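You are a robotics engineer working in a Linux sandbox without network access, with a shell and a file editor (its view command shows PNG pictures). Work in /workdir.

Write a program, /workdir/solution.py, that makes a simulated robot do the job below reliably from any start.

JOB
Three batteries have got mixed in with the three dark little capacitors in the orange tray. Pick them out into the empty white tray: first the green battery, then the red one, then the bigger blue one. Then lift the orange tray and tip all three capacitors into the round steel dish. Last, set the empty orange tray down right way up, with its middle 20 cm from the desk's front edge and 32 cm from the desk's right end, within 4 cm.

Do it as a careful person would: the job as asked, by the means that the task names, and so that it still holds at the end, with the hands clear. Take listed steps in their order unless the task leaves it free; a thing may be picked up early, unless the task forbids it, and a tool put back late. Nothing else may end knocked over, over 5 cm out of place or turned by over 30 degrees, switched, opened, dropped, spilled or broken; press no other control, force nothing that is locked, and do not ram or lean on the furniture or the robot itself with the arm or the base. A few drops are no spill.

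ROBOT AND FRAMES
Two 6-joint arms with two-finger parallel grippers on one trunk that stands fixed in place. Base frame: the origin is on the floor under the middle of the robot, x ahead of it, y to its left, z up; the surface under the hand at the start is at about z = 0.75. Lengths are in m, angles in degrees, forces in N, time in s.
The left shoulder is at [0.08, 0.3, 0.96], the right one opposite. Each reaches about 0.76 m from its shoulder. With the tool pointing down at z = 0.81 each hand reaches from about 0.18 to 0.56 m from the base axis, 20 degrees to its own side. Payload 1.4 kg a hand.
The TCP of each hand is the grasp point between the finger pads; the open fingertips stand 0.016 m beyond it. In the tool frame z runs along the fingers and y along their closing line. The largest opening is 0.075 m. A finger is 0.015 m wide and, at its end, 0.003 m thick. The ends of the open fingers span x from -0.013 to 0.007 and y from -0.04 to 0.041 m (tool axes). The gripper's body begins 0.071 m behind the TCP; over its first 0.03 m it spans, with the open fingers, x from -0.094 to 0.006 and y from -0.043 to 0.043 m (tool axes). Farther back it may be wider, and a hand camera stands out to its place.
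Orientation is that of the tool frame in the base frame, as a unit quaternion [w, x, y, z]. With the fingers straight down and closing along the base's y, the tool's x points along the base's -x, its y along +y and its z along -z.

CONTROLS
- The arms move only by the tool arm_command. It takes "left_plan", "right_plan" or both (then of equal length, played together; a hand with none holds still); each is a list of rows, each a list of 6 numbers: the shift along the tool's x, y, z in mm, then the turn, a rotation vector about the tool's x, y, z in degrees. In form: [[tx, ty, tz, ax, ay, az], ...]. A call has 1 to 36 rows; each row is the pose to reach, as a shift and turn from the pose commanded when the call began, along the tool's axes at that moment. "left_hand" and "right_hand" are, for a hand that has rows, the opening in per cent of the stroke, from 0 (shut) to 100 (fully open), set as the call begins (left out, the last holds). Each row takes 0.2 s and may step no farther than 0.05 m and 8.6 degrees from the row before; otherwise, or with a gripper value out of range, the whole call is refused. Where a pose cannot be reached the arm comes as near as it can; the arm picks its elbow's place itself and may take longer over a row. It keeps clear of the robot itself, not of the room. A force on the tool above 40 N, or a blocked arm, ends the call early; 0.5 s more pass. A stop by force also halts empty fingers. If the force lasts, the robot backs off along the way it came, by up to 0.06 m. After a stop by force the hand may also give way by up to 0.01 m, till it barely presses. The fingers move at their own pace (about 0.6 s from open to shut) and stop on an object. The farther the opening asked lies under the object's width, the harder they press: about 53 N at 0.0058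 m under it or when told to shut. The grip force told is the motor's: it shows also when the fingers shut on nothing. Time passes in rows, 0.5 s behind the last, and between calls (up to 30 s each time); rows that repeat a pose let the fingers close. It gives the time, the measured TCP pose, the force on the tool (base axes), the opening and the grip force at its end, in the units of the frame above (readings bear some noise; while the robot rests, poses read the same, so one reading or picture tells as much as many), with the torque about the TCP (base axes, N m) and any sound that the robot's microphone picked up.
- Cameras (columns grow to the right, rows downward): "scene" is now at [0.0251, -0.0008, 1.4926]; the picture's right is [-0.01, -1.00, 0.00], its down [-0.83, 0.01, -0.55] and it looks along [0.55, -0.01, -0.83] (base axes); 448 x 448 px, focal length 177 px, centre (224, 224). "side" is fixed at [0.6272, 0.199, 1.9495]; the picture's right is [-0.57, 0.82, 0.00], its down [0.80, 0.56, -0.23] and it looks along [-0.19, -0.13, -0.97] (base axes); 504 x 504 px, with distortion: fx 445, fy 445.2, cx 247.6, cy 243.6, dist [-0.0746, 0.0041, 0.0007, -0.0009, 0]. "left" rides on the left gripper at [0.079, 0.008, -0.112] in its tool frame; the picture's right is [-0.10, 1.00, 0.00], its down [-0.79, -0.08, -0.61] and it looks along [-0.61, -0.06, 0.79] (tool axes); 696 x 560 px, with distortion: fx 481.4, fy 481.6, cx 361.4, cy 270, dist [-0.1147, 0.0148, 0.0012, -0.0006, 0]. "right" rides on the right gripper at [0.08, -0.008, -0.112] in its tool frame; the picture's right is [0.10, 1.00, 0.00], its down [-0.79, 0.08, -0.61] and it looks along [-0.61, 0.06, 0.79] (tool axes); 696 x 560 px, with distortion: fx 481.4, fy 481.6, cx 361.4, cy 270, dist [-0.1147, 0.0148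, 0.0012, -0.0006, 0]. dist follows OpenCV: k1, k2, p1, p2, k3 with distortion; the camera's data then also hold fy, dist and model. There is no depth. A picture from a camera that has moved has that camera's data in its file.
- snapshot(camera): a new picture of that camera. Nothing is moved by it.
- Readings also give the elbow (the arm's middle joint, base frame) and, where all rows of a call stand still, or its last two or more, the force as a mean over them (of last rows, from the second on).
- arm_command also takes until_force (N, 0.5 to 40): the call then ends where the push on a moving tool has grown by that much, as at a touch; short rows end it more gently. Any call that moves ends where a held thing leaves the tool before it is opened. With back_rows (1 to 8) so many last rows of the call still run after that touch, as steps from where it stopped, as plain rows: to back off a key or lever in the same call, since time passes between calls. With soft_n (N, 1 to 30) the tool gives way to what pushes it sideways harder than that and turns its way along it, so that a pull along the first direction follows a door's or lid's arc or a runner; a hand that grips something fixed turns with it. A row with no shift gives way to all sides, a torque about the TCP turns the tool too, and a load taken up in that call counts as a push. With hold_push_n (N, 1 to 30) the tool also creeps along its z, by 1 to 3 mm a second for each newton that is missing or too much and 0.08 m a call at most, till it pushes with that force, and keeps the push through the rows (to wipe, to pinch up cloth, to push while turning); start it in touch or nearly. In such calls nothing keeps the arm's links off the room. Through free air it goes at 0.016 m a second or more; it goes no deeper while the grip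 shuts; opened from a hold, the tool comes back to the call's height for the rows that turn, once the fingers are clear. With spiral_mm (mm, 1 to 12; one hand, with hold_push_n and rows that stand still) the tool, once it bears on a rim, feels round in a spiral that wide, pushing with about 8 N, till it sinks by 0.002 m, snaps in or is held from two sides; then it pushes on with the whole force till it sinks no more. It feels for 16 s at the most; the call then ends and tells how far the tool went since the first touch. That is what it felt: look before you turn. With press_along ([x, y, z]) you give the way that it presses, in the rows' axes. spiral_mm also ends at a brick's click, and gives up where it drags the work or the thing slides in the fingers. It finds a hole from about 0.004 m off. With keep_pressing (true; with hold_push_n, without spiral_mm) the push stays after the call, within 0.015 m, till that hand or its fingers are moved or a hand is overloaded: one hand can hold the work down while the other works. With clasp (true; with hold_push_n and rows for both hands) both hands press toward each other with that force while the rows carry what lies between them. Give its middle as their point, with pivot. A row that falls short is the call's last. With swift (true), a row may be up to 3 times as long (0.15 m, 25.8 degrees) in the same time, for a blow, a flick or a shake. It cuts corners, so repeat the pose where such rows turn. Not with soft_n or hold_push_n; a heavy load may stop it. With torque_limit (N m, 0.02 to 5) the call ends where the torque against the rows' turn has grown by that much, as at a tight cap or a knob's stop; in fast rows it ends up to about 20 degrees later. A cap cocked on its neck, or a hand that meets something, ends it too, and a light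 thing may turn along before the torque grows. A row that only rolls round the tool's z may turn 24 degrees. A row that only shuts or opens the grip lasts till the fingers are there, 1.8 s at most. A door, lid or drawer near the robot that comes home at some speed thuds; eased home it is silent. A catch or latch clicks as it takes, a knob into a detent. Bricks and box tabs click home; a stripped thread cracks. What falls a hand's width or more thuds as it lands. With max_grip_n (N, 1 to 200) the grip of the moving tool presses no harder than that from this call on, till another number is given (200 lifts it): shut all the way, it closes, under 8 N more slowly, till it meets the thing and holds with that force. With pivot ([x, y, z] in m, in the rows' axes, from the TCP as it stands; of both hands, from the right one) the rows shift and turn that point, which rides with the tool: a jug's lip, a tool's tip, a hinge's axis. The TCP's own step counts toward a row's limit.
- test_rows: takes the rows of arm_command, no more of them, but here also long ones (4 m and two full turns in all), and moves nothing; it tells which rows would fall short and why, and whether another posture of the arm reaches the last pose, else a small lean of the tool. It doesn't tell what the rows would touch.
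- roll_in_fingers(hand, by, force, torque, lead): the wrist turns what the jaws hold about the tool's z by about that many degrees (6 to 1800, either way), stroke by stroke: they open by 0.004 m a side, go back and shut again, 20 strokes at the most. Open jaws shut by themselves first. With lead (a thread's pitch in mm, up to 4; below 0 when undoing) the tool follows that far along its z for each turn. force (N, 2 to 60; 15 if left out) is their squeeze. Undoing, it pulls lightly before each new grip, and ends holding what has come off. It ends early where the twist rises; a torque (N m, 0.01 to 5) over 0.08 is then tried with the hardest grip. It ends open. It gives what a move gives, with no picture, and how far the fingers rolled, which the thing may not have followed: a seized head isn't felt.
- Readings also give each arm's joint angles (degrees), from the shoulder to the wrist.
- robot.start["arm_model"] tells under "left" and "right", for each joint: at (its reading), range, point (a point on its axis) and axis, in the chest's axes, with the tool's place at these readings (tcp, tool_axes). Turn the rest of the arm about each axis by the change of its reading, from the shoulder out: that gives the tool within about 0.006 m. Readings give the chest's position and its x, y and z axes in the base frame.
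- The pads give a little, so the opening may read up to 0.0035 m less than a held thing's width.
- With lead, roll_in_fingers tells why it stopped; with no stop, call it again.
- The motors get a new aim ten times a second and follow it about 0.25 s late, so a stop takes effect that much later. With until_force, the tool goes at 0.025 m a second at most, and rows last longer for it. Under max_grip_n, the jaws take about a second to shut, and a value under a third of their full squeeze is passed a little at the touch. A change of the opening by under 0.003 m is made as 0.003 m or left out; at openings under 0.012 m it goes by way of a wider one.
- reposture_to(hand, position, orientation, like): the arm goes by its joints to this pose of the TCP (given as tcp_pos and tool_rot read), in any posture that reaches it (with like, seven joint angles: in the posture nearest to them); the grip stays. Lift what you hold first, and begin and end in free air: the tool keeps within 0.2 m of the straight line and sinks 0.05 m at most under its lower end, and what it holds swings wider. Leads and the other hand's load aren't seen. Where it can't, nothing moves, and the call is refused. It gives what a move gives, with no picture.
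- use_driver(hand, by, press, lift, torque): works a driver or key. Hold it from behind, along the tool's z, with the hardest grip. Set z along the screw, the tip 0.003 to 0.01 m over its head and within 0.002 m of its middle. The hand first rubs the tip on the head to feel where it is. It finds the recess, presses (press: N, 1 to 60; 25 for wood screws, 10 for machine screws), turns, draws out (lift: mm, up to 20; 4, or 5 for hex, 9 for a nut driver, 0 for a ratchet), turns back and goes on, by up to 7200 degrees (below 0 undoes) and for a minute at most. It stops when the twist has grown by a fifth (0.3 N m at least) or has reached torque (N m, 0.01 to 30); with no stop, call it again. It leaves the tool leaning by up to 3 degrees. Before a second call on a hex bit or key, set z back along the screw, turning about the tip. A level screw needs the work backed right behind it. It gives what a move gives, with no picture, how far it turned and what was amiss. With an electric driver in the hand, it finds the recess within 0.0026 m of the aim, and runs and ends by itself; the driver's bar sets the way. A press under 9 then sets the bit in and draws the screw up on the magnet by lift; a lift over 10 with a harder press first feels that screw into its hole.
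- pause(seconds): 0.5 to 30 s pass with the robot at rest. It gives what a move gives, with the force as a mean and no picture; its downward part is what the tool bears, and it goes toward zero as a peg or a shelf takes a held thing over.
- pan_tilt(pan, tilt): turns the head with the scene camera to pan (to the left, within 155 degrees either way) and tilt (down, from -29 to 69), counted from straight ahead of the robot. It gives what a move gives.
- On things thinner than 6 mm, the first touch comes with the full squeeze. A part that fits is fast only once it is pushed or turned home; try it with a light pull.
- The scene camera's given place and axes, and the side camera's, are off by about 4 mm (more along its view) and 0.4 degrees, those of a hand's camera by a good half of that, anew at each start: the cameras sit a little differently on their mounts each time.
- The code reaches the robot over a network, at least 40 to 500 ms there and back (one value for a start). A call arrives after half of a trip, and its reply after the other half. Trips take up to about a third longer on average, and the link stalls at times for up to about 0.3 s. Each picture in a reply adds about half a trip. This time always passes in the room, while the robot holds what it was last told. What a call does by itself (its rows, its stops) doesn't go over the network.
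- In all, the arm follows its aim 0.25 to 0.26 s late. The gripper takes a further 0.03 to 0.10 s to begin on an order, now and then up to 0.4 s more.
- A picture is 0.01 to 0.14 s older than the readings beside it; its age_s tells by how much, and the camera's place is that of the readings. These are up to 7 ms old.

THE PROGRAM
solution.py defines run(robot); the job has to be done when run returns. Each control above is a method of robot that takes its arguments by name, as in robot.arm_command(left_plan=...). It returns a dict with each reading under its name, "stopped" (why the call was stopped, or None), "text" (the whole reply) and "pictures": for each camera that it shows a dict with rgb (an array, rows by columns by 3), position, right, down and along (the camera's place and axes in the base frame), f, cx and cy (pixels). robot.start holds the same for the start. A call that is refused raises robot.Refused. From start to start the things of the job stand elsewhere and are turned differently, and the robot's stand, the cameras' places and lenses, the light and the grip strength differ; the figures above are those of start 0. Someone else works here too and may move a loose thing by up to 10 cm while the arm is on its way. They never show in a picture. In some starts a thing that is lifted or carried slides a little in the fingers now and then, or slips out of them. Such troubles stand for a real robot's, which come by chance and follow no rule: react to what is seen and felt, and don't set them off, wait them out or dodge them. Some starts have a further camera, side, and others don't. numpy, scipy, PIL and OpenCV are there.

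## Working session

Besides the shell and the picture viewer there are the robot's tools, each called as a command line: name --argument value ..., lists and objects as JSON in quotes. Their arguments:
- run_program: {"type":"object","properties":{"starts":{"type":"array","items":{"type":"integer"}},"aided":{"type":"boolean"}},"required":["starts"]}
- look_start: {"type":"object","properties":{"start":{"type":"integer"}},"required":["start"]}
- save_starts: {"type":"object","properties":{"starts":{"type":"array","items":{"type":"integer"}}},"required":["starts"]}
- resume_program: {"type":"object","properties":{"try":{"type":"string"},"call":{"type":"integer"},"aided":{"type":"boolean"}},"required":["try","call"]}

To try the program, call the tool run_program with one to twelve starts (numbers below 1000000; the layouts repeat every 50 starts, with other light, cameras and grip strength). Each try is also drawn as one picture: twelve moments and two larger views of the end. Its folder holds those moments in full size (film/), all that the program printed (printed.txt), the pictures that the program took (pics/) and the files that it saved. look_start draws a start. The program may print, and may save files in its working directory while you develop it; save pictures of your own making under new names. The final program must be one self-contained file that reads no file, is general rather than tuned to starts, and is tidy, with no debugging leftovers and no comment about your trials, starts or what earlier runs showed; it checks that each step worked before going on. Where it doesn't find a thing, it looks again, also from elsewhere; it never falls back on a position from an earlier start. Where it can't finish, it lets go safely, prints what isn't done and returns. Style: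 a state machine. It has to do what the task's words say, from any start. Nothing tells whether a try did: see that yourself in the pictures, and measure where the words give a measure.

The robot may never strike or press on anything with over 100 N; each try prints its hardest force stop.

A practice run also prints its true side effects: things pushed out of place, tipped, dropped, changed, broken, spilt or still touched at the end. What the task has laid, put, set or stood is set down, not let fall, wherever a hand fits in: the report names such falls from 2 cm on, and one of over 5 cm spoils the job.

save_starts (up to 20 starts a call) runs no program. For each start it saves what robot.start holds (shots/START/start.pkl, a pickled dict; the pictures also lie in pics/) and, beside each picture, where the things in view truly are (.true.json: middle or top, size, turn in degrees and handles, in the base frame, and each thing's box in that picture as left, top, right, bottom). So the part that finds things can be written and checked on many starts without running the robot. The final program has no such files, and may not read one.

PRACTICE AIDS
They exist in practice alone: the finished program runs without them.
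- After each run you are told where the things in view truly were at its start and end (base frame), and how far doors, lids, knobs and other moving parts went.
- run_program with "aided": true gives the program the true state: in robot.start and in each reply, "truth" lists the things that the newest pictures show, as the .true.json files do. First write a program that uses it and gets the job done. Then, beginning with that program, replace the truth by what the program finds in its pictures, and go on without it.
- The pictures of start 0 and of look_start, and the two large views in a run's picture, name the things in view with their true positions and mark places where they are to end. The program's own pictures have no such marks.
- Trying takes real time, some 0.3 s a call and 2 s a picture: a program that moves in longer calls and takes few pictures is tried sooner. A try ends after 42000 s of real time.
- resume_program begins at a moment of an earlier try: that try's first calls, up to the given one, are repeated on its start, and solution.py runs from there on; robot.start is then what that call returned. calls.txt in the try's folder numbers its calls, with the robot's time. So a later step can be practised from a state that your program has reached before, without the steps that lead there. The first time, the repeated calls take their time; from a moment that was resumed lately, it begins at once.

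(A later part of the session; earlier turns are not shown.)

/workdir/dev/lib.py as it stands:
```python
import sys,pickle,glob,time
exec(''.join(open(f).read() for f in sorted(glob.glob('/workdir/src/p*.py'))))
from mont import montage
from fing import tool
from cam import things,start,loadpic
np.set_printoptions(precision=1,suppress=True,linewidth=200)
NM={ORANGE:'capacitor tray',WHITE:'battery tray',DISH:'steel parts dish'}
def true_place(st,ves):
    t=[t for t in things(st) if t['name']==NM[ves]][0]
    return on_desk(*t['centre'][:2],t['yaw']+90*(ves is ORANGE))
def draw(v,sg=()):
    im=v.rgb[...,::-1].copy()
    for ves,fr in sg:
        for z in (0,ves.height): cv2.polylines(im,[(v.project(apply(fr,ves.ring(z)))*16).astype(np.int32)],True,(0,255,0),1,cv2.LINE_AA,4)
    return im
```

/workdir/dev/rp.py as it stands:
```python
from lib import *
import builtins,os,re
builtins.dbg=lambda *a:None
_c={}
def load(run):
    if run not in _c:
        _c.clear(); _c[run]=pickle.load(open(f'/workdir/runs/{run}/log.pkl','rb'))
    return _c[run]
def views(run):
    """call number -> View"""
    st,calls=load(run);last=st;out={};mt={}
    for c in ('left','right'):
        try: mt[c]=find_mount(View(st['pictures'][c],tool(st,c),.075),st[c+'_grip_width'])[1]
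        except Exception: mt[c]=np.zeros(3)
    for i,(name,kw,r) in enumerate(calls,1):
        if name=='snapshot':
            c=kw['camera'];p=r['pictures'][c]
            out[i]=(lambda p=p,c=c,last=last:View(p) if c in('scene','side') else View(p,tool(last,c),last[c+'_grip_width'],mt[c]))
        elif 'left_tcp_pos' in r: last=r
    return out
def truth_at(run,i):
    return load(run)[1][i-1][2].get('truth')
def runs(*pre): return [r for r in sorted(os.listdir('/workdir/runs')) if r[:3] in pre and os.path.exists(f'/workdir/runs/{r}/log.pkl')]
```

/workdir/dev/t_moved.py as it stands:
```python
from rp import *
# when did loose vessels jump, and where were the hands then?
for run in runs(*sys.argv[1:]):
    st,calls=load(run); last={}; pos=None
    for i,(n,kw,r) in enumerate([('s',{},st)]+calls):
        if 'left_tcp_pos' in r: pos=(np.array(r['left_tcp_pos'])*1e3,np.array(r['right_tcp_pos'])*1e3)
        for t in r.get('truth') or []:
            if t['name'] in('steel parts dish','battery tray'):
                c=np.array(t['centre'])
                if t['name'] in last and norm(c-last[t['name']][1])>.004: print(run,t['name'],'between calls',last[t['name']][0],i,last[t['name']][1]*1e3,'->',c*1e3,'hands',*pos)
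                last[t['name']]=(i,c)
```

run_program --starts '[24,25,26,27,28,29,30,32]' --aided true

```text
start 24: the program ran to its end; ended at 284 s after 172 calls; force stops 0; side effects: none; picture: runs/014_start24/film.png
truly, at the start (base frame, m): small battery middle [0.505, 0.19, 0.759], turned 0.0 degrees; battery tray middle [0.506, 0.354, 0.758], turned -95.0 degrees; small battery middle [0.505, 0.15, 0.759], turned 0.0 degrees; aa battery middle [0.505, 0.11, 0.761], turned 0.0 degrees; capacitor tray middle [0.52, 0.15, 0.76], turned -90.0 degrees; steel parts dish middle [0.44, -0.042, 0.771], turned -72.0 degrees; capacitor middle [0.555, 0.199, 0.759], turned -90.0 degrees; capacitor middle [0.555, 0.114, 0.76], turned -90.0 degrees; bare desk strip top [0.48, 0.02, 0.75], turned -90.0 degrees; power resistor middle [0.686, -0.358, 0.758], turned -84.0 degrees; glass fuse middle [0.692, -0.252, 0.757], turned -98.0 degrees; power resistor middle [0.73, -0.36, 0.758], turned -89.0 degrees; blown fuse middle [0.732, -0.254, 0.757], turned -88.0 degrees; parts tray middle [0.735, -0.32, 0.758], turned -92.0 degrees; precision screwdriver middle [0.723, -0.471, 0.756], turned -6.0 degrees; precision screwdriver middle [0.733, -0.504, 0.756], turned 3.0 degrees
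truly, at the end (base frame, m): small battery middle [0.504, 0.386, 0.759], turned -3.0 degrees; battery tray middle [0.506, 0.354, 0.758], turned -95.0 degrees; small battery middle [0.501, 0.353, 0.759], turned -3.0 degrees; aa battery middle [0.497, 0.319, 0.761], turned -3.0 degrees; capacitor tray middle [0.552, -0.236, 0.76], turned 88.0 degrees; steel parts dish middle [0.44, -0.042, 0.771], turned -72.0 degrees; capacitor middle [0.431, -0.046, 0.769], turned 79.0 degrees; capacitor middle [0.448, 0.006, 0.779], turned -140.0 degrees; capacitor middle [0.403, -0.054, 0.77], turned 1.0 degrees; bare desk strip top [0.48, 0.02, 0.75], turned -90.0 degrees
truly, parts that move: computer power button slides from 0 (shut) to 2 (open) mm: -0 at the start, -0 to -0 on the way, -0 at the end
FAULT left,2
off goal [-2.4 -6.2]
The job is done.

start 25: the program ran to its end; ended at 307 s after 182 calls; force stops 0; side effects: none; picture: runs/014_start25/film.png
truly, at the start (base frame, m): small battery middle [0.505, 0.19, 0.759], turned 0.0 degrees; battery tray middle [0.524, 0.392, 0.758], turned -23.0 degrees; small battery middle [0.505, 0.15, 0.759], turned 0.0 degrees; aa battery middle [0.505, 0.11, 0.761], turned 0.0 degrees; capacitor tray middle [0.52, 0.15, 0.76], turned -90.0 degrees; steel parts dish middle [0.517, -0.056, 0.771], turned 94.0 degrees; capacitor middle [0.555, 0.199, 0.759], turned -90.0 degrees; capacitor middle [0.555, 0.114, 0.76], turned -90.0 degrees; bare desk strip top [0.48, 0.02, 0.75], turned -90.0 degrees; power resistor middle [0.686, -0.358, 0.758], turned -84.0 degrees; glass fuse middle [0.692, -0.252, 0.757], turned -98.0 degrees; power resistor middle [0.73, -0.36, 0.758], turned -89.0 degrees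; blown fuse middle [0.732, -0.254, 0.757], turned -88.0 degrees; parts tray middle [0.735, -0.32, 0.758], turned -92.0 degrees; precision screwdriver middle [0.723, -0.471, 0.756], turned -6.0 degrees; case screw middle [0.702, 0.108, 0.756], turned 50.0 degrees
truly, at the end (base frame, m): small battery middle [0.522, 0.422, 0.759], turned 1.0 degrees; battery tray middle [0.524, 0.392, 0.758], turned -23.0 degrees; small battery middle [0.515, 0.391, 0.759], turned 1.0 degrees; aa battery middle [0.511, 0.359, 0.761], turned 1.0 degrees; capacitor tray middle [0.563, -0.244, 0.76], turned -90.0 degrees; steel parts dish middle [0.514, -0.062, 0.771], turned 94.0 degrees; capacitor middle [0.467, -0.036, 0.769], turned 54.0 degrees; capacitor middle [0.542, -0.066, 0.77], turned 144.0 degrees; bare desk strip top [0.48, 0.02, 0.75], turned -90.0 degrees
truly, parts that move: computer power button slides from 0 (shut) to 2 (open) mm: -0 at the start, -0 to -0 on the way, -0 at the end
FAULT left,3
Trouble: the orange tray has been moved
Trouble: the fingers do not get over the wall of the orange tray
off goal [10.6 -7.7]
The job is done.

start 26: the program ran to its end; ended at 278 s after 151 calls; force stops 0; side effects: none; picture: runs/014_start26/film.png
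truly, at the start (base frame, m): small battery middle [0.505, 0.19, 0.759], turned 0.0 degrees; battery tray middle [0.501, 0.346, 0.758], turned 160.0 degrees; small battery middle [0.505, 0.15, 0.759], turned 0.0 degrees; aa battery middle [0.505, 0.11, 0.761], turned 0.0 degrees; capacitor tray middle [0.52, 0.15, 0.76], turned -90.0 degrees; steel parts dish middle [0.461, -0.056, 0.771], turned 174.0 degrees; capacitor middle [0.555, 0.199, 0.759], turned -90.0 degrees; capacitor middle [0.555, 0.114, 0.76], turned -90.0 degrees; bare desk strip top [0.48, 0.02, 0.75], turned -90.0 degrees; power resistor middle [0.686, -0.358, 0.758], turned -84.0 degrees; glass fuse middle [0.692, -0.252, 0.757], turned -98.0 degrees; power resistor middle [0.73, -0.36, 0.758], turned -89.0 degrees; blown fuse middle [0.732, -0.254, 0.757], turned -88.0 degrees; parts tray middle [0.735, -0.32, 0.758], turned -92.0 degrees; precision screwdriver middle [0.723, -0.471, 0.756], turned -6.0 degrees; precision screwdriver middle [0.733, -0.504, 0.756], turned 3.0 degrees
truly, at the end (base frame, m): small battery middle [0.493, 0.378, 0.759], turned 0.0 degrees; battery tray middle [0.5, 0.346, 0.758], turned 160.0 degrees; small battery middle [0.491, 0.345, 0.759], turned 0.0 degrees; aa battery middle [0.492, 0.317, 0.761], turned 2.0 degrees; capacitor tray middle [0.549, -0.234, 0.76], turned -91.0 degrees; steel parts dish middle [0.461, -0.056, 0.771], turned 174.0 degrees; capacitor middle [0.465, -0.013, 0.769], turned 151.0 degrees; capacitor middle [0.485, -0.045, 0.77], turned -151.0 degrees; bare desk strip top [0.48, 0.02, 0.75], turned -90.0 degrees
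FAULT drop,g,0.05
off goal [-3.8 -0.9]
The job is done.

start 27: the program ran to its end; ended at 251 s after 161 calls; force stops 0; side effects: none; picture: runs/014_start27/film.png
truly, at the start (base frame, m): small battery middle [0.455, 0.19, 0.759], turned 0.0 degrees; battery tray middle [0.455, 0.345, 0.758], turned -43.0 degrees; small battery middle [0.455, 0.15, 0.759], turned 0.0 degrees; aa battery middle [0.455, 0.11, 0.761], turned 0.0 degrees; capacitor tray middle [0.47, 0.15, 0.76], turned -90.0 degrees; steel parts dish middle [0.445, -0.039, 0.771], turned -96.0 degrees; capacitor middle [0.505, 0.199, 0.759], turned -90.0 degrees; capacitor middle [0.508, 0.159, 0.758], turned -90.0 degrees; capacitor middle [0.505, 0.114, 0.76], turned -90.0 degrees; bare desk strip top [0.43, 0.02, 0.75], turned -90.0 degrees; power resistor middle [0.636, -0.358, 0.758], turned -84.0 degrees; glass fuse middle [0.642, -0.252, 0.757], turned -98.0 degrees; power resistor middle [0.68, -0.36, 0.758], turned -89.0 degrees; blown fuse middle [0.682, -0.254, 0.757], turned -88.0 degrees; parts tray middle [0.685, -0.32, 0.758], turned -92.0 degrees; precision screwdriver middle [0.673, -0.471, 0.756], turned -6.0 degrees
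truly, at the end (base frame, m): small battery middle [0.458, 0.383, 0.759], turned -1.0 degrees; battery tray middle [0.45, 0.35, 0.758], turned -44.0 degrees; small battery middle [0.479, 0.261, 0.755], turned -132.0 degrees; aa battery middle [0.454, 0.109, 0.761], turned 0.0 degrees; capacitor tray middle [0.468, 0.15, 0.76], turned -90.0 degrees; steel parts dish middle [0.445, -0.039, 0.771], turned -96.0 degrees; capacitor middle [0.503, 0.2, 0.759], turned -90.0 degrees; capacitor middle [0.506, 0.16, 0.758], turned -90.0 degrees; capacitor middle [0.503, 0.115, 0.76], turned -90.0 degrees; bare desk strip top [0.43, 0.02, 0.75], turned -90.0 degrees; plastic jug middle [0.534, 0.687, 0.818], turned -10.0 degrees
FAULT drop,r,0.5
Trouble: the fingers missed the red battery
Trouble: the red battery is no longer there
Trouble: the red battery is no longer there
Trouble: the red battery is no longer there
Trouble: the red battery is no longer there
Trouble: the red battery is no longer there
Trouble: the red battery is no longer there
Trouble: the red battery is no longer there
Trouble: the red battery is no longer there
Trouble: the red battery is no longer there
Trouble: the red battery is no longer there
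Trouble: the red battery is no longer there
Not done: putting the red battery in the white tray; putting the blue battery in the white tray; tipping the capacitors into the dish; setting the orange tray down at its place

start 28: the program ran to its end; ended at 233 s after 136 calls; force stops 0; side effects: none; picture: runs/014_start28/film.png
truly, at the start (base frame, m): small battery middle [0.505, 0.24, 0.759], turned 0.0 degrees; battery tray middle [0.51, 0.418, 0.758], turned -104.0 degrees; small battery middle [0.505, 0.2, 0.759], turned 0.0 degrees; aa battery middle [0.505, 0.16, 0.761], turned 0.0 degrees; capacitor tray middle [0.52, 0.2, 0.76], turned -90.0 degrees; steel parts dish middle [0.487, 0.016, 0.771], turned -4.0 degrees; capacitor middle [0.555, 0.249, 0.759], turned -90.0 degrees; capacitor middle [0.558, 0.209, 0.758], turned -90.0 degrees; capacitor middle [0.555, 0.164, 0.76], turned -90.0 degrees; bare desk strip top [0.48, 0.07, 0.75], turned -90.0 degrees; power resistor middle [0.686, -0.308, 0.758], turned -84.0 degrees; glass fuse middle [0.692, -0.202, 0.757], turned -98.0 degrees; precision screwdriver middle [0.723, -0.421, 0.756], turned -6.0 degrees; power resistor middle [0.73, -0.31, 0.758], turned -89.0 degrees; case screw middle [0.702, 0.158, 0.756], turned 50.0 degrees; parts tray middle [0.735, -0.27, 0.758], turned -92.0 degrees
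truly, at the end (base frame, m): small battery middle [0.504, 0.456, 0.759], turned -1.0 degrees; battery tray middle [0.51, 0.418, 0.758], turned -104.0 degrees; small battery middle [0.506, 0.42, 0.759], turned -2.0 degrees; aa battery middle [0.518, 0.367, 0.761], turned 5.0 degrees; capacitor tray middle [0.556, -0.174, 0.76], turned -90.0 degrees; steel parts dish middle [0.487, 0.016, 0.771], turned -4.0 degrees; capacitor middle [0.504, 0.051, 0.769], turned -179.0 degrees; capacitor middle [0.481, 0.03, 0.77], turned -27.0 degrees; bare desk strip top [0.48, 0.07, 0.75], turned -90.0 degrees
truly, parts that move: computer power button slides from 0 (shut) to 2 (open) mm: -0 at the start, -0 to -0 on the way, -0 at the end
FAULT drop,b,0.85
off goal [3.  4.3]
The job is done.

start 29: the program ran to its end; ended at 223 s after 153 calls; force stops 0; side effects: none; picture: runs/014_start29/film.png
truly, at the start (base frame, m): small battery middle [0.505, 0.19, 0.759], turned 0.0 degrees; battery tray middle [0.529, 0.435, 0.758], turned 15.0 degrees; small battery middle [0.505, 0.15, 0.759], turned 0.0 degrees; aa battery middle [0.505, 0.11, 0.761], turned 0.0 degrees; capacitor tray middle [0.52, 0.15, 0.76], turned -90.0 degrees; steel parts dish middle [0.559, -0.031, 0.771], turned 177.0 degrees; capacitor middle [0.555, 0.199, 0.759], turned -90.0 degrees; capacitor middle [0.555, 0.114, 0.76], turned -90.0 degrees; bare desk strip top [0.48, 0.02, 0.75], turned -90.0 degrees; power resistor middle [0.686, -0.358, 0.758], turned -84.0 degrees; glass fuse middle [0.692, -0.252, 0.757], turned -98.0 degrees; power resistor middle [0.73, -0.36, 0.758], turned -89.0 degrees; parts tray middle [0.735, -0.32, 0.758], turned -92.0 degrees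; precision screwdriver middle [0.723, -0.471, 0.756], turned -6.0 degrees; case screw middle [0.702, 0.108, 0.756], turned 50.0 degrees; precision screwdriver middle [0.733, -0.504, 0.756], turned 3.0 degrees
truly, at the end (base frame, m): small battery middle [0.525, 0.468, 0.759], turned -1.0 degrees; battery tray middle [0.529, 0.435, 0.758], turned 15.0 degrees; small battery middle [0.525, 0.433, 0.759], turned -1.0 degrees; aa battery middle [0.52, 0.401, 0.761], turned 0.0 degrees; capacitor tray middle [0.563, -0.235, 0.76], turned -89.0 degrees; steel parts dish middle [0.559, -0.031, 0.771], turned 177.0 degrees; capacitor middle [0.518, -0.021, 0.769], turned 64.0 degrees; capacitor middle [0.55, -0.024, 0.77], turned 62.0 degrees; bare desk strip top [0.48, 0.02, 0.75], turned -90.0 degrees
truly, parts that move: computer power button slides from 0 (shut) to 2 (open) mm: -0 at the start, -0 to -0 on the way, -0 at the end
FAULT drop,b,0.55
off goal [13.4 -0.2]
The job is done.

start 30: the program ran to its end; ended at 275 s after 135 calls; force stops 0; side effects: none; picture: runs/014_start30/film.png
truly, at the start (base frame, m): small battery middle [0.505, 0.19, 0.759], turned 0.0 degrees; battery tray middle [0.514, 0.38, 0.758], turned -170.0 degrees; small battery middle [0.505, 0.15, 0.759], turned 0.0 degrees; aa battery middle [0.505, 0.11, 0.761], turned 0.0 degrees; capacitor tray middle [0.52, 0.15, 0.76], turned -90.0 degrees; steel parts dish middle [0.499, -0.035, 0.771], turned 174.0 degrees; capacitor middle [0.555, 0.199, 0.759], turned -90.0 degrees; capacitor middle [0.555, 0.114, 0.76], turned -90.0 degrees; bare desk strip top [0.48, 0.02, 0.75], turned -90.0 degrees; power resistor middle [0.686, -0.358, 0.758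], turned -84.0 degrees; glass fuse middle [0.692, -0.252, 0.757], turned -98.0 degrees; power resistor middle [0.73, -0.36, 0.758], turned -89.0 degrees; blown fuse middle [0.732, -0.254, 0.757], turned -88.0 degrees; parts tray middle [0.735, -0.32, 0.758], turned -92.0 degrees; precision screwdriver middle [0.723, -0.471, 0.756], turned -6.0 degrees; precision screwdriver middle [0.733, -0.504, 0.756], turned 3.0 degrees
truly, at the end (base frame, m): small battery middle [0.508, 0.413, 0.759], turned -1.0 degrees; battery tray middle [0.514, 0.38, 0.758], turned -170.0 degrees; small battery middle [0.509, 0.385, 0.759], turned -1.0 degrees; aa battery middle [0.502, 0.35, 0.761], turned -1.0 degrees; capacitor tray middle [0.545, -0.232, 0.76], turned -90.0 degrees; steel parts dish middle [0.499, -0.035, 0.771], turned 174.0 degrees; capacitor middle [0.506, 0.006, 0.769], turned 29.0 degrees; capacitor middle [0.433, 0.045, 0.754], turned -175.0 degrees; capacitor middle [0.469, -0.028, 0.77], turned 53.0 degrees; bare desk strip top [0.48, 0.02, 0.75], turned -90.0 degrees
truly, parts that move: computer power button slides from 0 (shut) to 2 (open) mm: -0 at the start, -0 to -0 on the way, -0 at the end
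FAULT spill,-0.02,0.075
off goal [-4.1  0.2]
The job is done.

start 32: the program ran to its end; ended at 259 s after 168 calls; force stops 0; side effects: none; picture: runs/014_start32/film.png
truly, at the start (base frame, m): small battery middle [0.505, 0.19, 0.759], turned 0.0 degrees; battery tray middle [0.503, 0.408, 0.758], turned 142.0 degrees; small battery middle [0.505, 0.15, 0.759], turned 0.0 degrees; aa battery middle [0.505, 0.11, 0.761], turned 0.0 degrees; capacitor tray middle [0.52, 0.15, 0.76], turned -90.0 degrees; steel parts dish middle [0.514, -0.039, 0.771], turned 95.0 degrees; capacitor middle [0.555, 0.199, 0.759], turned -90.0 degrees; capacitor middle [0.555, 0.114, 0.76], turned -90.0 degrees; bare desk strip top [0.48, 0.02, 0.75], turned -90.0 degrees; power resistor middle [0.686, -0.358, 0.758], turned -84.0 degrees; glass fuse middle [0.692, -0.252, 0.757], turned -98.0 degrees; power resistor middle [0.73, -0.36, 0.758], turned -89.0 degrees; blown fuse middle [0.732, -0.254, 0.757], turned -88.0 degrees; parts tray middle [0.735, -0.32, 0.758], turned -92.0 degrees; precision screwdriver middle [0.723, -0.471, 0.756], turned -6.0 degrees; case screw middle [0.702, 0.108, 0.756], turned 50.0 degrees
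truly, at the end (base frame, m): small battery middle [0.508, 0.438, 0.759], turned 4.0 degrees; battery tray middle [0.503, 0.408, 0.758], turned 142.0 degrees; small battery middle [0.491, 0.406, 0.759], turned 3.0 degrees; aa battery middle [0.493, 0.374, 0.761], turned 3.0 degrees; capacitor tray middle [0.553, -0.218, 0.76], turned -88.0 degrees; steel parts dish middle [0.514, -0.04, 0.771], turned 96.0 degrees; capacitor middle [0.586, -0.046, 0.755], turned 51.0 degrees; capacitor middle [0.555, -0.049, 0.77], turned 138.0 degrees; bare desk strip top [0.48, 0.02, 0.75], turned -90.0 degrees
truly, parts that move: computer power button slides from 0 (shut) to 2 (open) mm: -0 at the start, -0 to -0 on the way, -0 at the end
FAULT spill,0.07,0.0
Trouble: the orange tray has been moved
off goal [ 1.8 15.3]
The job is done.
```

```bash
cd /workdir/runs && awk '/PLACE red/{f=1} f' 014_start27/dbg.txt | head -62 | cut -c1-200
```

```text
PLACE red battery
  #42 l n5 t59.1 aim[439.9 349.5 816.4] lag[-1.4 -0.   2.7] [ 0.5 -0.   0.1] w0.0 F[-2.6 -1.5  0.4] m63 
  #43 snap left
   sight white tray [455.  348.6] yaw 137.5 s1.00 d1.4 e[ 0.4 -2.8  3.7] TRUE [455. 345. 758.] -43.0 0
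   parts g[463.5 383.9]0 TRUE [461. 381. 759.]0 [476. 264. 755.]-131 [454. 109. 761.]0
  #44 l n5 t61.3 aim[441.4 348.9 789.9] lag[1.1 0.5 4.6] [ 0.3 -0.4  0. ] w0.0 F[0.3 0.4 1.8] m58 
  #45 l n6 t63.1 aim[440.2 348.5 764.9] lag[0.6 0.6 9.5] [ 0.5 -0.3  0. ] w0.0 F[-2.9 -0.6  5.7] m57 
   miss [-0.6  0.2 -0.5]
  #46 l n2 t64.1 aim[440.2 348.5 776.4] lag[-0.1  0.5 -0.7] [ 0.4 -0.1 -0. ] w0.0 F[-0.3 -0.4 -1.1] m57 
  #47 l n4 t65.7 aim[440.2 348.5 776.4] lag[-0.  -0.2 -0.8] [ 0.1 -0.1  0. ] w12.1 F[ 0.3 -0.1 -0.3] m57 
  #48 l n5 t67.3 aim[440.2 348.5 826.4] lag[-4.6 -0.7 -6.1] [-0.   0.8  0. ] w12.1 F[ 0.  -0.2 -2. ] m61 
  #49 snap left
   parts g[464.7 384.4]0 TRUE [461. 381. 759.]0 [476. 264. 755.]-132 [454. 109. 761.]0
  #50 l n4 t69.2 aim[384.1 344.2 866.2] lag[ 1.5 -1.7 -1.4] [-0.2 -0.2 -0.9] w74.8 F[ 1.2 -0.3  1.3] m53 
  #51 snap left
   sight white tray [455.4 348.6] yaw 138.2 s1.00 d2.8 e[ 1.1 -2.9  3.8] TRUE [455. 345. 758.] -43.0 0
   parts g[463.2 384.5]0 TRUE [461. 381. 759.]0 [476. 264. 755.]-132 [454. 109. 761.]0
LOCATE red battery
  #52 l n8 t72.2 aim[401.  157.6 866.2] lag[-0.9  1.   2.1] [-0.4 -0.1  0. ] w74.8 F[-4.3  1.7 -0.9] m56 
  #53 snap left
   sight orange tray [470.7 144. ] yaw 0.3 s0.99 d1.4 e[-1.  -1.7  5. ] TRUE [468. 150. 760.] -90.0 0
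   parts b[459.3 102.7]-2 TRUE [461. 381. 759.]0 [476. 264. 755.]-132 [454. 109. 761.]0
  #54 l n8 t75.1 aim[384.5 344.2 867.4] lag[-1.6  0.4 -0.6] [0.5 0.7 0.3] w74.8 F[ 2.3 -0.7 -0.4] m54 
  #55 snap left
   sight white tray [455.4 349.5] yaw 137.6 s1.00 d2.5 e[ 0.4 -2.6  4.5] TRUE [455. 345. 758.] -43.0 0
   parts g[463.7 384.9]0 TRUE [461. 381. 759.]0 [476. 264. 755.]-132 [454. 109. 761.]0
  #56 l n13 t78.9 aim[453.9 190.  936.5] lag[-0.5  0.4  2.7] [-0.3 -0.2  0.8] w74.8 F[-2.2  1.6 -1.9] m9 
  #57 snap left
   parts b[453.1 101.9]1 TRUE [461. 381. 759.]0 [476. 264. 755.]-132 [454. 109. 761.]0
  #58 l n25 t85.0 aim[467.  123.1 943. ] lag[-0.3  1.4  2.2] [ 0.3 -0.3 -0.2] w74.8 F[-6.   1.7 -1.3] m12 
  #59 snap left
   parts g[459.2 368.5]0 b[453.1 102.8]1 r[477.8 267.2]71 TRUE [461. 381. 759.]0 [476. 264. 755.]-132 [454. 109. 761.]0
PICK red battery
  #60 l n8 t87.8 aim[480.6 259.9 801.6] lag[ 1.7 -3.3  6. ] [-0.5 -0.4 -0.1] w39.8 F[ 1.2 -0.6  1.8] m40 
  #61 snap left
   sight orange tray None TRUE [468. 150. 760.] -90.0 0
   parts r[482.1 275.8]69 TRUE [461. 381. 759.]0 [476. 264. 755.]-132 [454. 109. 761.]0
   pinch [0. 0. 0.] 6.5 -2.0
  #62 l n5 t89.8 aim[481.8 270.5 786.6] lag[ 1.2 -2.9  3.1] [-0.2 -0.   0.1] w5.5 F[ 0.8 -0.3  0. ] m44 
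  #63 l n2 t90.8 aim[480.7 273.4 786.6] lag[-0.5 -3.   0.5] [-0.3  0.4  0.2] w5.5 F[ 0.7 -0.8  2.3] m44 
  #64 l n2 t91.9 aim[482.3 273.5 786.6] lag[-1.3 -2.8 -0.2] [-0.2  0.6 -0.1] w5.5 F[ 0.8 -0.5  0.2] m44 
  #65 l n2 t92.9 aim[483.1 273.4 786.6] lag[-1.9 -2.3 -0.1] [ 0.   0.6 -0.4] w5.5 F[0.2 0.1 0.4] m44 
  #66 l n2 t93.9 aim[483.8 272.8 786.6] lag[-2.6 -1.6 -0.1] [ 0.3  0.6 -0.5] w5.5 F[ 0.1 -0.6  0.5] m44 
  #67 l n2 t94.9 aim[484.4 272.1 786.6] lag[-2.9 -0.9 -0.3] [ 0.3  0.6 -0.6] w5.5 F[-1.  -1.2  0.8] m43 
  #68 l n6 t96.7 aim[484.8 271.4 761.6] lag[ 4.6 -1.1 17.4] [ 0.1 -1.  -0.7] w5.5 F[-2.2  0.5  6.7] m43 
   miss [ 7.6 -0.2  7.4]
  #69 l n2 t97.7 aim[484.8 271.4 781. ] lag[ 3.7 -0.7 -0.4] [ 0.1 -0.9 -0.6] w5.5 F[ 0.9 -0.7  0.3] m43 
  #70 l n4 t99.3 aim[484.8 271.4 781. ] lag[ 2.2 -0.1 -0.4] [ 0.3 -0.5 -0.5] w0.0 F[ 0.7 -0.6 -0.3] m43 
TROUBLE Trouble('the fingers missed the red battery') 
RECOVER
  #71 l n4 t100.9 aim[484.8 271.4 781. ] lag[ 2.2 -0.2 -0.1] [ 0.3 -0.5 -0.5] w12.1 F[ 1.1 -0.3 -1.1] m43 
  #72 l n5 t102.6 aim[484.8 271.4 831. ] lag[-4.5 -0.1 -7.4] [ 0.4  1.  -0.5] w12.1 F[-3.5  1.  -1.2] m43 
SURVEY
  #73 l n10 t105.3 aim[220.  460.  944.5] lag[-1.8  0.2 -2.3] [ 0.2  0.5 -0. ] w12.1 F[-1.7 -3.8 -2.9] m21 
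  #74 snap scene
room [ 504.6 -246. ] [array([470.7, 144. ]), array([455.4, 349.5]), array([445.9, -44.8])] specks [[487.4 263.8 750. ]]
LOCATE red battery
  #75 l n11 t109.2 aim[428.4 277.3 877. ] lag[-1.9  0.3  2.3] [-0.4 -0.1  0.6] w74.6 F[-6.5  1.4 -1. ] m40 
  #76 snap left
   parts g[458.8 379.9]0 b[456.8 111.5]-1 r[484.5 266.9]46 TRUE [458. 383. 759.]-1 [479. 261. 755.]-132 [454. 109. 761.]0
PICK red battery
  #77 l n9 t112.3 aim[482.7 260.3 801.6] lag[-4.2  1.2  2.6] [-0.4  0.2 -0.5] w39.6 F[-3.9  0.5  0.5] m54 
```

```bash
cd /workdir/runs && awk '/CHECK TRAY/{f=1} f' 014_start25/dbg.txt | head -75 | cut -c1-190 | grep -v snap
```

```text
CHECK TRAY
  #102 l n4 t158.7 aim[483.8 159.3 881.8] lag[-1.2  0.4 -0.9] [-0.5  0.1 -0.1] w74.9 F[-3.9  0.8 -0.8] m22 
   sight orange tray [487.1 156.1] yaw 0.1 s1.00 d2.7 e[ 1.5  3.2 -5.8] TRUE [485. 158. 760.] -89.0 0
   contents 590
SURVEY
  #104 l n12 t162.2 aim[220.  460.  934.2] lag[ 0.8  1.9 -0. ] [-0.   0.   0.3] w74.9 F[3.3 1.6 0.5] m23 
room [ 553.8 -246. ] [array([525.8, 389.9]), array([522.5, -53.4]), array([487.1, 156.1])] specks []
TAKE TRAY
   grip left 0.8 (array([-53.5,  19.3,  22.9]), array([-0. , -5. , -8.7]))
  #106 l n20 t168.4 aim[455.1 -30.6 856.7] lag[ 0.5 -0.2  5.2] [-0.6 -0.1  0.4] w74.9 F[-4.5  3.9 -0.1] m30 
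   sight steel dish [521.7 -54.2] yaw 42.1 s0.99 d0.9 e[ 2.4  1.3 -2.7] TRUE [517. -56. 771.] 94.0 0
  #108 l n8 t171.1 aim[416.9 167.6 859.7] lag[-1.8  0.2 -1.8] [0.2 0.3 0.1] w74.9 F[ 6.2 -2.8 -0.6] m56 
   sight orange tray [489.9 160.4] yaw 0.6 s0.99 d1.2 e[ 2.2  3.1 -3.5] TRUE [485. 158. 760.] -89.0 0
   grip left 0.8 (array([-53.5,  19.3,  22.9]), array([-0. , -5. , -8.7]))
  #110 l n19 t176.0 aim[436.2 179.1 804.3] lag[ 1.4 -0.8  2.6] [ 0.2 -0.4 -0.4] w26.2 F[ 0.9 -1.2  1.3] m27 
   sight orange tray [487.5 155.7] yaw 0.7 s0.97 d1.4 e[ 1.5  3.8 -5.1] TRUE [485. 158. 760.] -89.0 0
  #112 l n5 t178.1 aim[431.6 175.2 783. ] lag[ 0.7 -0.   4.1] [-0.3 -0.4 -0.2] w26.2 F[-1.9  1.7  1.2] m26 
  #113 l n6 t180.0 aim[430.8 175.3 758. ] lag[1.7 0.1 8. ] [-0.5 -0.6 -0.2] w26.2 F[-2.4  0.4  3.8] m26 
  #114 l n2 t181.0 aim[430.8 175.3 753. ] lag[ 2.9 -1.8 12.7] [-1.2 -1.  -0.3] w26.2 F[-3.5 -0.2  4.7] m26 
   miss [ 2.1 -1.7 -2.3]
  #115 l n2 t182.0 aim[430.8 175.3 767.7] lag[ 0.8 -1.5 -1.2] [-1.1 -0.3 -0.3] w26.2 F[ 1.   0.5 -2.4] m26 
  #116 l n2 t183.0 aim[430.8 175.3 769.7] lag[-1.1 -0.5 -2.8] [-0.8  0.4 -0.2] w26.2 F[ 1.4 -0.2 -2.1] m26 
  #117 l n2 t184.1 aim[430.8 175.3 771.7] lag[-1.5 -0.6 -3.4] [-0.8  0.4 -0.2] w26.2 F[ 0.8  0.2 -1.7] m26 
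  #118 l n4 t185.7 aim[430.8 175.3 771.7] lag[-0.  -0.4 -2.2] [-0.7  0.2  0.1] w2.3 F[ 3.3  0.6 -0.1] m26 
  #119 l n5 t187.3 aim[430.8 175.3 821.7] lag[-4.5  1.3 -9.3] [0.3 1.4 0.1] w2.3 F[ 0.8 -0.7 -2.8] m26 
   held 0.98 [ 1.8 -0.5  3.6] [ 0.  -0.3 -0.1]
POUR
   pour 0.8 7
  #122 l n36 t196.0 aim[566.8 -35.5 901.9] lag[0.4 3.1 1.4] [0.5 0.4 0.9] w2.3 F[ 1.1 -0.9  1.7] m37 
  #123 l n1 t196.8 aim[566.8 -35.5 901.9] lag[0.3 3.  1.4] [0.5 0.5 0.9] w2.3 F[0.9 0.5 1.6] m37 
   dish wood 0.0
  #125 l n28 t203.2 aim[545.    7.4 873.2] lag[-0.  -1.3 -1.1] [ 0.3  0.4 -0.1] w2.3 F[-5.4  0.2  3.5] m8 
  #126 l n8 t205.4 aim[545.    7.4 873.2] lag[ 1.  -2.7  1. ] [ 0.5 -0.   0.3] w2.3 F[-1.4 -0.6  1.4] m8 
    TRUE capacitor tray [480. -24. 884.] -99.0 126
    TRUE capacitor [470. -29. 769.] 53.0 45
    TRUE capacitor [491. -54. 768.] -145.0 45
    TRUE capacitor [544. -60. 770.] 143.0 180
  #128 l n10 t208.2 aim[566.8 -35.5 921.9] lag[-0.   2.8  0.3] [ 0.2 -0.1 -0.2] w2.3 F[-5.6  3.5 -0.6] m34 
SET DOWN
   spot False [483.8 154. ] 0
  #129 l n24 t218.6 aim[429.8 176.7 805. ] lag[-0.7  0.3 -0.2] [ 1.   0.  -0.4] w2.3 F[ 3.3 -0.6 -0.4] m28 
   held 1.0 [0.  0.3 0.7] [-0. -0. -0.]
  #131 l n5 t220.4 aim[428.2 177.8 785.6] lag[-1.5 -0.4  1.8] [ 0.2  0.2 -0.1] w2.3 F[-1.7  0.  -0.1] m27 
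  #132 l n6 t222.3 aim[429.8 178.3 760.6] lag[ 2. -1.  8.] [ 0.  -0.6 -0.1] w2.3 F[-4.3 -0.3  4.5] m28 
  #133 l n2 t223.3 aim[429.8 178.3 755.6] lag[ 2.6 -1.7 13.5] [-0.3 -0.6 -0. ] w2.3 F[-4.9 -0.1  7.5] m28 
   miss [ 4.2 -1.2 -1.5]
  #134 l n2 t224.4 aim[429.8 178.3 771.1] lag[ 1.7 -1.  -1.6] [-0.3 -0.4 -0.1] w2.3 F[ 1.   0.1 -1.3] m28 
  #135 l n4 t226.0 aim[429.8 178.3 771.1] lag[ 0.  -1.1 -1.7] [-0.3  0.1 -0.2] w14.1 F[ 0.9  0.6 -0.8] m28 
  #136 l n5 t227.6 aim[429.8 178.3 821.1] lag[-4.1 -0.7 -5.5] [-0.2  0.9 -0.1] w14.1 F[-0.1  0.9 -2. ] m28 
CHECK TRAY
  #137 l n4 t229.1 aim[483.8 159.3 881.4] lag[-2.4  1.8 -3.1] [-0.7  0.3 -0.1] w74.9 F[-0.6  1.1 -0.6] m22 
   sight orange tray [486.5 154.2] yaw -0.4 s1.00 d2.7 e[ 1.5  3.1 -5.7] TRUE [485. 156. 760.] -89.0 0
   contents 0
SURVEY
  #139 l n12 t232.7 aim[220.  460.  934.3] lag[-0.6  0.5 -1.2] [-0.4  0.1  0.4] w74.9 F[ 2.4  0.6 -1.1] m23 
room [ 553.8 -246. ] [array([525.8, 389.9]), array([521.7, -54.2]), array([486.5, 154.2])] specks []
TAKE TRAY
   grip right 1.0 (array([ -8.5, -78.5,  20.5]), array([ 5.7,  0. , -8.2]))
  #141 r n22 t239.2 aim[406.9 119.7 850.1] lag[-1.  -0.   4.2] [ 0.9 -0.  -0.1] w74.9 F[-3.5 -6.  -1.6] m35 
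   sight orange tray [487.3 158.1] yaw 0.2 s0.99 d0.9 e[0.9 1.7 1.4] TRUE [485. 156. 760.] -89.0 0
   grip right 1.0 (array([ -8.5, -78.5,  20.5]), array([ 5.7,  0. , -8.2]))
  #143 r n6 t241.5 aim[479.   79.6 807. ] lag[-2.3  2.3  5.5] [ 0.4 -0.1  0.5] w26.2 F[-1.5 -3.4  0.3] m30 
```

```bash
cd /workdir/runs && awk '/#143 /{f=1} f' 014_start25/dbg.txt | head -62 | cut -c1-190 | grep -v snap; cd ../dev; python3 t_moved.py 014; python3 - <<'EOF'
from rp import *
run='014_start27'; st,calls=load(run)
ims=[calls[i-1][2]['pictures']['left']['rgb'] for i in (61,76,78)]
cv2.imwrite('/tmp/a.png',cv2.resize(np.hstack(ims)[...,::-1],None,fx=.75,fy=.75))
EOF
```

```text
  #143 r n6 t241.5 aim[479.   79.6 807. ] lag[-2.3  2.3  5.5] [ 0.4 -0.1  0.5] w26.2 F[-1.5 -3.4  0.3] m30 
   sight orange tray [561.2 110.7] yaw 0.1 s0.99 d0.8 e[1.  1.1 0.5] TRUE [563. 109. 760.] -89.0 0
TROUBLE Trouble('the orange tray has been moved') 
RECOVER
  #145 r n4 t243.6 aim[479.   79.6 807. ] lag[-1.9  2.5  5.7] [ 0.4 -0.2  0.7] w38.4 F[-0.4 -1.4  1.1] m30 
  #146 r n5 t245.2 aim[479.   79.6 857. ] lag[ -5.   -0.9 -13.2] [-0.9  1.   0.6] w38.4 F[-0.4  0.  -2.2] m24 
SURVEY
  #147 r n17 t249.4 aim[ 220.  -460.   940.5] lag[ 0.6  3.5 -0.2] [-0.4 -0.2 -0.2] w38.4 F[-1.   3.9 -3.2] m22 
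room [ 553.8 -246. ] [array([525.8, 389.9]), array([521.7, -54.2]), array([561.2, 110.7])] specks []
TAKE TRAY
   grip right 1.0 (array([ -8.5, -78.5,  20.5]), array([ 5.7,  0. , -8.2]))
  #149 r n22 t256.0 aim[479.6  81.6 850.6] lag[-2.8  0.   5.6] [ 1.  -0.  -0.3] w74.9 F[-5.1 -5.9 -1.6] m24 
   sight orange tray [565.3 109.6] yaw 0.3 s0.99 d1.1 e[0.9 1.7 0.8] TRUE [563. 109. 760.] -89.0 0
   grip right 1.0 (array([ -8.5, -78.5,  20.5]), array([ 5.7,  0. , -8.2]))
  #151 r n6 t258.2 aim[557.1  31.  806.4] lag[-1.1  4.8 11.6] [ 0.6 -0.7  0.8] w26.2 F[-3.  -2.6  1.8] m16 
   sight orange tray [567.3 107.7] yaw -0.1 s1.00 d2.7 e[ 1.1  1.9 -0.1] TRUE [563. 109. 760.] -89.0 0
  #153 r n4 t259.9 aim[557.1  30.1 785.3] lag[ 0.6  2.8 10.1] [ 0.2 -0.8  0.2] w26.2 F[-2.8 -1.5  1.3] m15 
  #154 r n6 t261.8 aim[556.5  27.4 756.3] lag[ 7.2 10.2 22.3] [ 1.5 -2.6  0.4] w26.2 F[-0.8  1.1  3.8] m16 
   miss [6.6 7.5 8.3]
  #155 r n2 t262.8 aim[556.5  27.4 780.6] lag[2.5 6.3 2.7] [ 0.5 -1.1  0.4] w26.2 F[-6.4 -4.5 -0.2] m14 
TROUBLE Trouble('the fingers do not get over the wall of the orange tray') 
RECOVER
  #156 r n4 t264.4 aim[556.5  27.4 780.6] lag[3.3 7.3 3.1] [ 0.9 -1.3  0.4] w38.4 F[-1.  -0.5 -0.5] m14 
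  #157 r n5 t266.2 aim[556.5  27.4 830.6] lag[ -4.1   0.8 -12. ] [-0.5  0.7  0.2] w38.4 F[11.   9.6 -1.4] m7 
SURVEY
  #158 r n17 t270.3 aim[ 220.  -460.   939.9] lag[ 0.   1.2 -0.3] [-0.2 -0.2 -0.1] w38.4 F[-1.3  2.2 -1.9] m22 
room [ 553.8 -246. ] [array([525.8, 389.9]), array([521.7, -54.2]), array([567.3, 107.7])] specks []
TAKE TRAY
   grip right 1.0 (array([ -8.5, -78.5,  20.5]), array([ 5.7,  0. , -8.2]))
  #160 r n22 t276.4 aim[485.5  78.9 850. ] lag[-1.3 -0.3  6.2] [ 0.9 -0.2 -0.1] w74.9 F[-6.5 -6.7 -0.2] m22 
   sight orange tray [565.2 109.6] yaw 0.2 s0.99 d1.0 e[0.9 1.9 0.9] TRUE [563. 109. 760.] -89.0 0
   grip right 1.0 (array([ -8.5, -78.5,  20.5]), array([ 5.7,  0. , -8.2]))
  #162 r n6 t278.6 aim[557.   31.1 806.5] lag[ 0.7  6.2 11.7] [ 0.7 -0.6  0.9] w26.2 F[0.9 1.1 2.1] m16 
   sight orange tray [567.4 107.6] yaw -0.0 s1.00 d2.6 e[ 1.1  1.9 -0.3] TRUE [563. 109. 760.] -89.0 0
  #164 r n5 t280.6 aim[557.2  30.  785.1] lag[ 1.3  2.5 11.1] [ 0.3 -0.9  0.2] w26.2 F[-0.2  0.3  1.6] m15 
  #165 r n6 t282.4 aim[555.9  27.5 756.1] lag[ 5.3  8.3 17.3] [ 1.4 -2.   0.4] w26.2 F[-7.  -3.7  2.5] m16 
   miss [4.  5.8 3.3]
  #166 r n2 t283.4 aim[555.9  27.5 775.4] lag[3.6 7.1 0.2] [ 1.  -1.2  0.5] w26.2 F[-0.5  0.3 -0.9] m14 
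  #167 r n2 t284.5 aim[555.9  27.5 777.4] lag[ 3.4  6.9 -1.6] [ 1.1 -1.2  0.5] w26.2 F[-1.8 -0.6 -1.2] m14 
  #168 r n2 t285.5 aim[555.9  27.5 779.4] lag[ 0.9  5.1 -0.8] [ 0.7 -0.5  0.5] w26.2 F[-4.5 -1.8 -0.2] m14 
  #169 r n4 t287.1 aim[555.9  27.5 779.4] lag[ 0.7  4.6 -0.7] [ 0.6 -0.5  0.5] w1.9 F[ 1.5  2.3 -0.4] m14 
  #170 r n5 t288.8 aim[555.9  27.5 829.4] lag[ -8.9  -3.3 -20. ] [-1.3  2.   0.3] w1.9 F[-0.7 -0.1 -2.7] m7 
   held 0.83 [7.6 0.7 0.3] [-0.  -0.4 -0.7]
SET DOWN
   spot True [ 553.8 -246. ] 0
  #172 r n22 t294.3 aim[ 551.4 -325.3  809.8] lag[-0.8  1.7  0.3] [-0.6  0.6 -0.3] w1.9 F[0.3 0.7 0.3] m71 
   held 1.0 [-1.1 -0.4 -1.7] [ 0.1  2.1 -0. ]
  #174 r n4 t296.0 aim[ 550.3 -324.2  787.7] lag[-0.4  0.7  2.2] [-1.   0.2 -0. ] w1.9 F[0.3 0.6 1.1] m72 
  #175 r n6 t297.8 aim[ 550.7 -324.9  762.7] lag[ 5.   0.4 13.9] [-0.8 -1.2  0.1] w1.9 F[-1.6  0.4  6.6] m73 
   miss [ 5.4 -0.3  3.9]
  #176 r n2 t298.9 aim[ 550.7 -324.9  778.6] lag[ 4.9  0.2 -1. ] [-0.7 -1.1  0.3] w1.9 F[-0.2  0.1 -1.6] m73 
  #177 r n4 t300.5 aim[ 550.7 -324.9  778.6] lag[ 2.3  0.5 -2. ] [-0.3 -0.5  0.3] w14.1 F[ 1.4  1.2 -0.8] m73 
  #178 r n5 t302.1 aim[ 550.7 -324.9  828.6] lag[-4.4  0.7 -9.2] [-0.2  0.8  0.2] w14.1 F[-0.1  0.1 -2.5] m70 
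014_start25 steel parts dish between calls 155 156 [516. -57. 771.] -> [515. -61. 771.] hands [218.8 460.5 933.1] [559.8  34.7 783.7]
```

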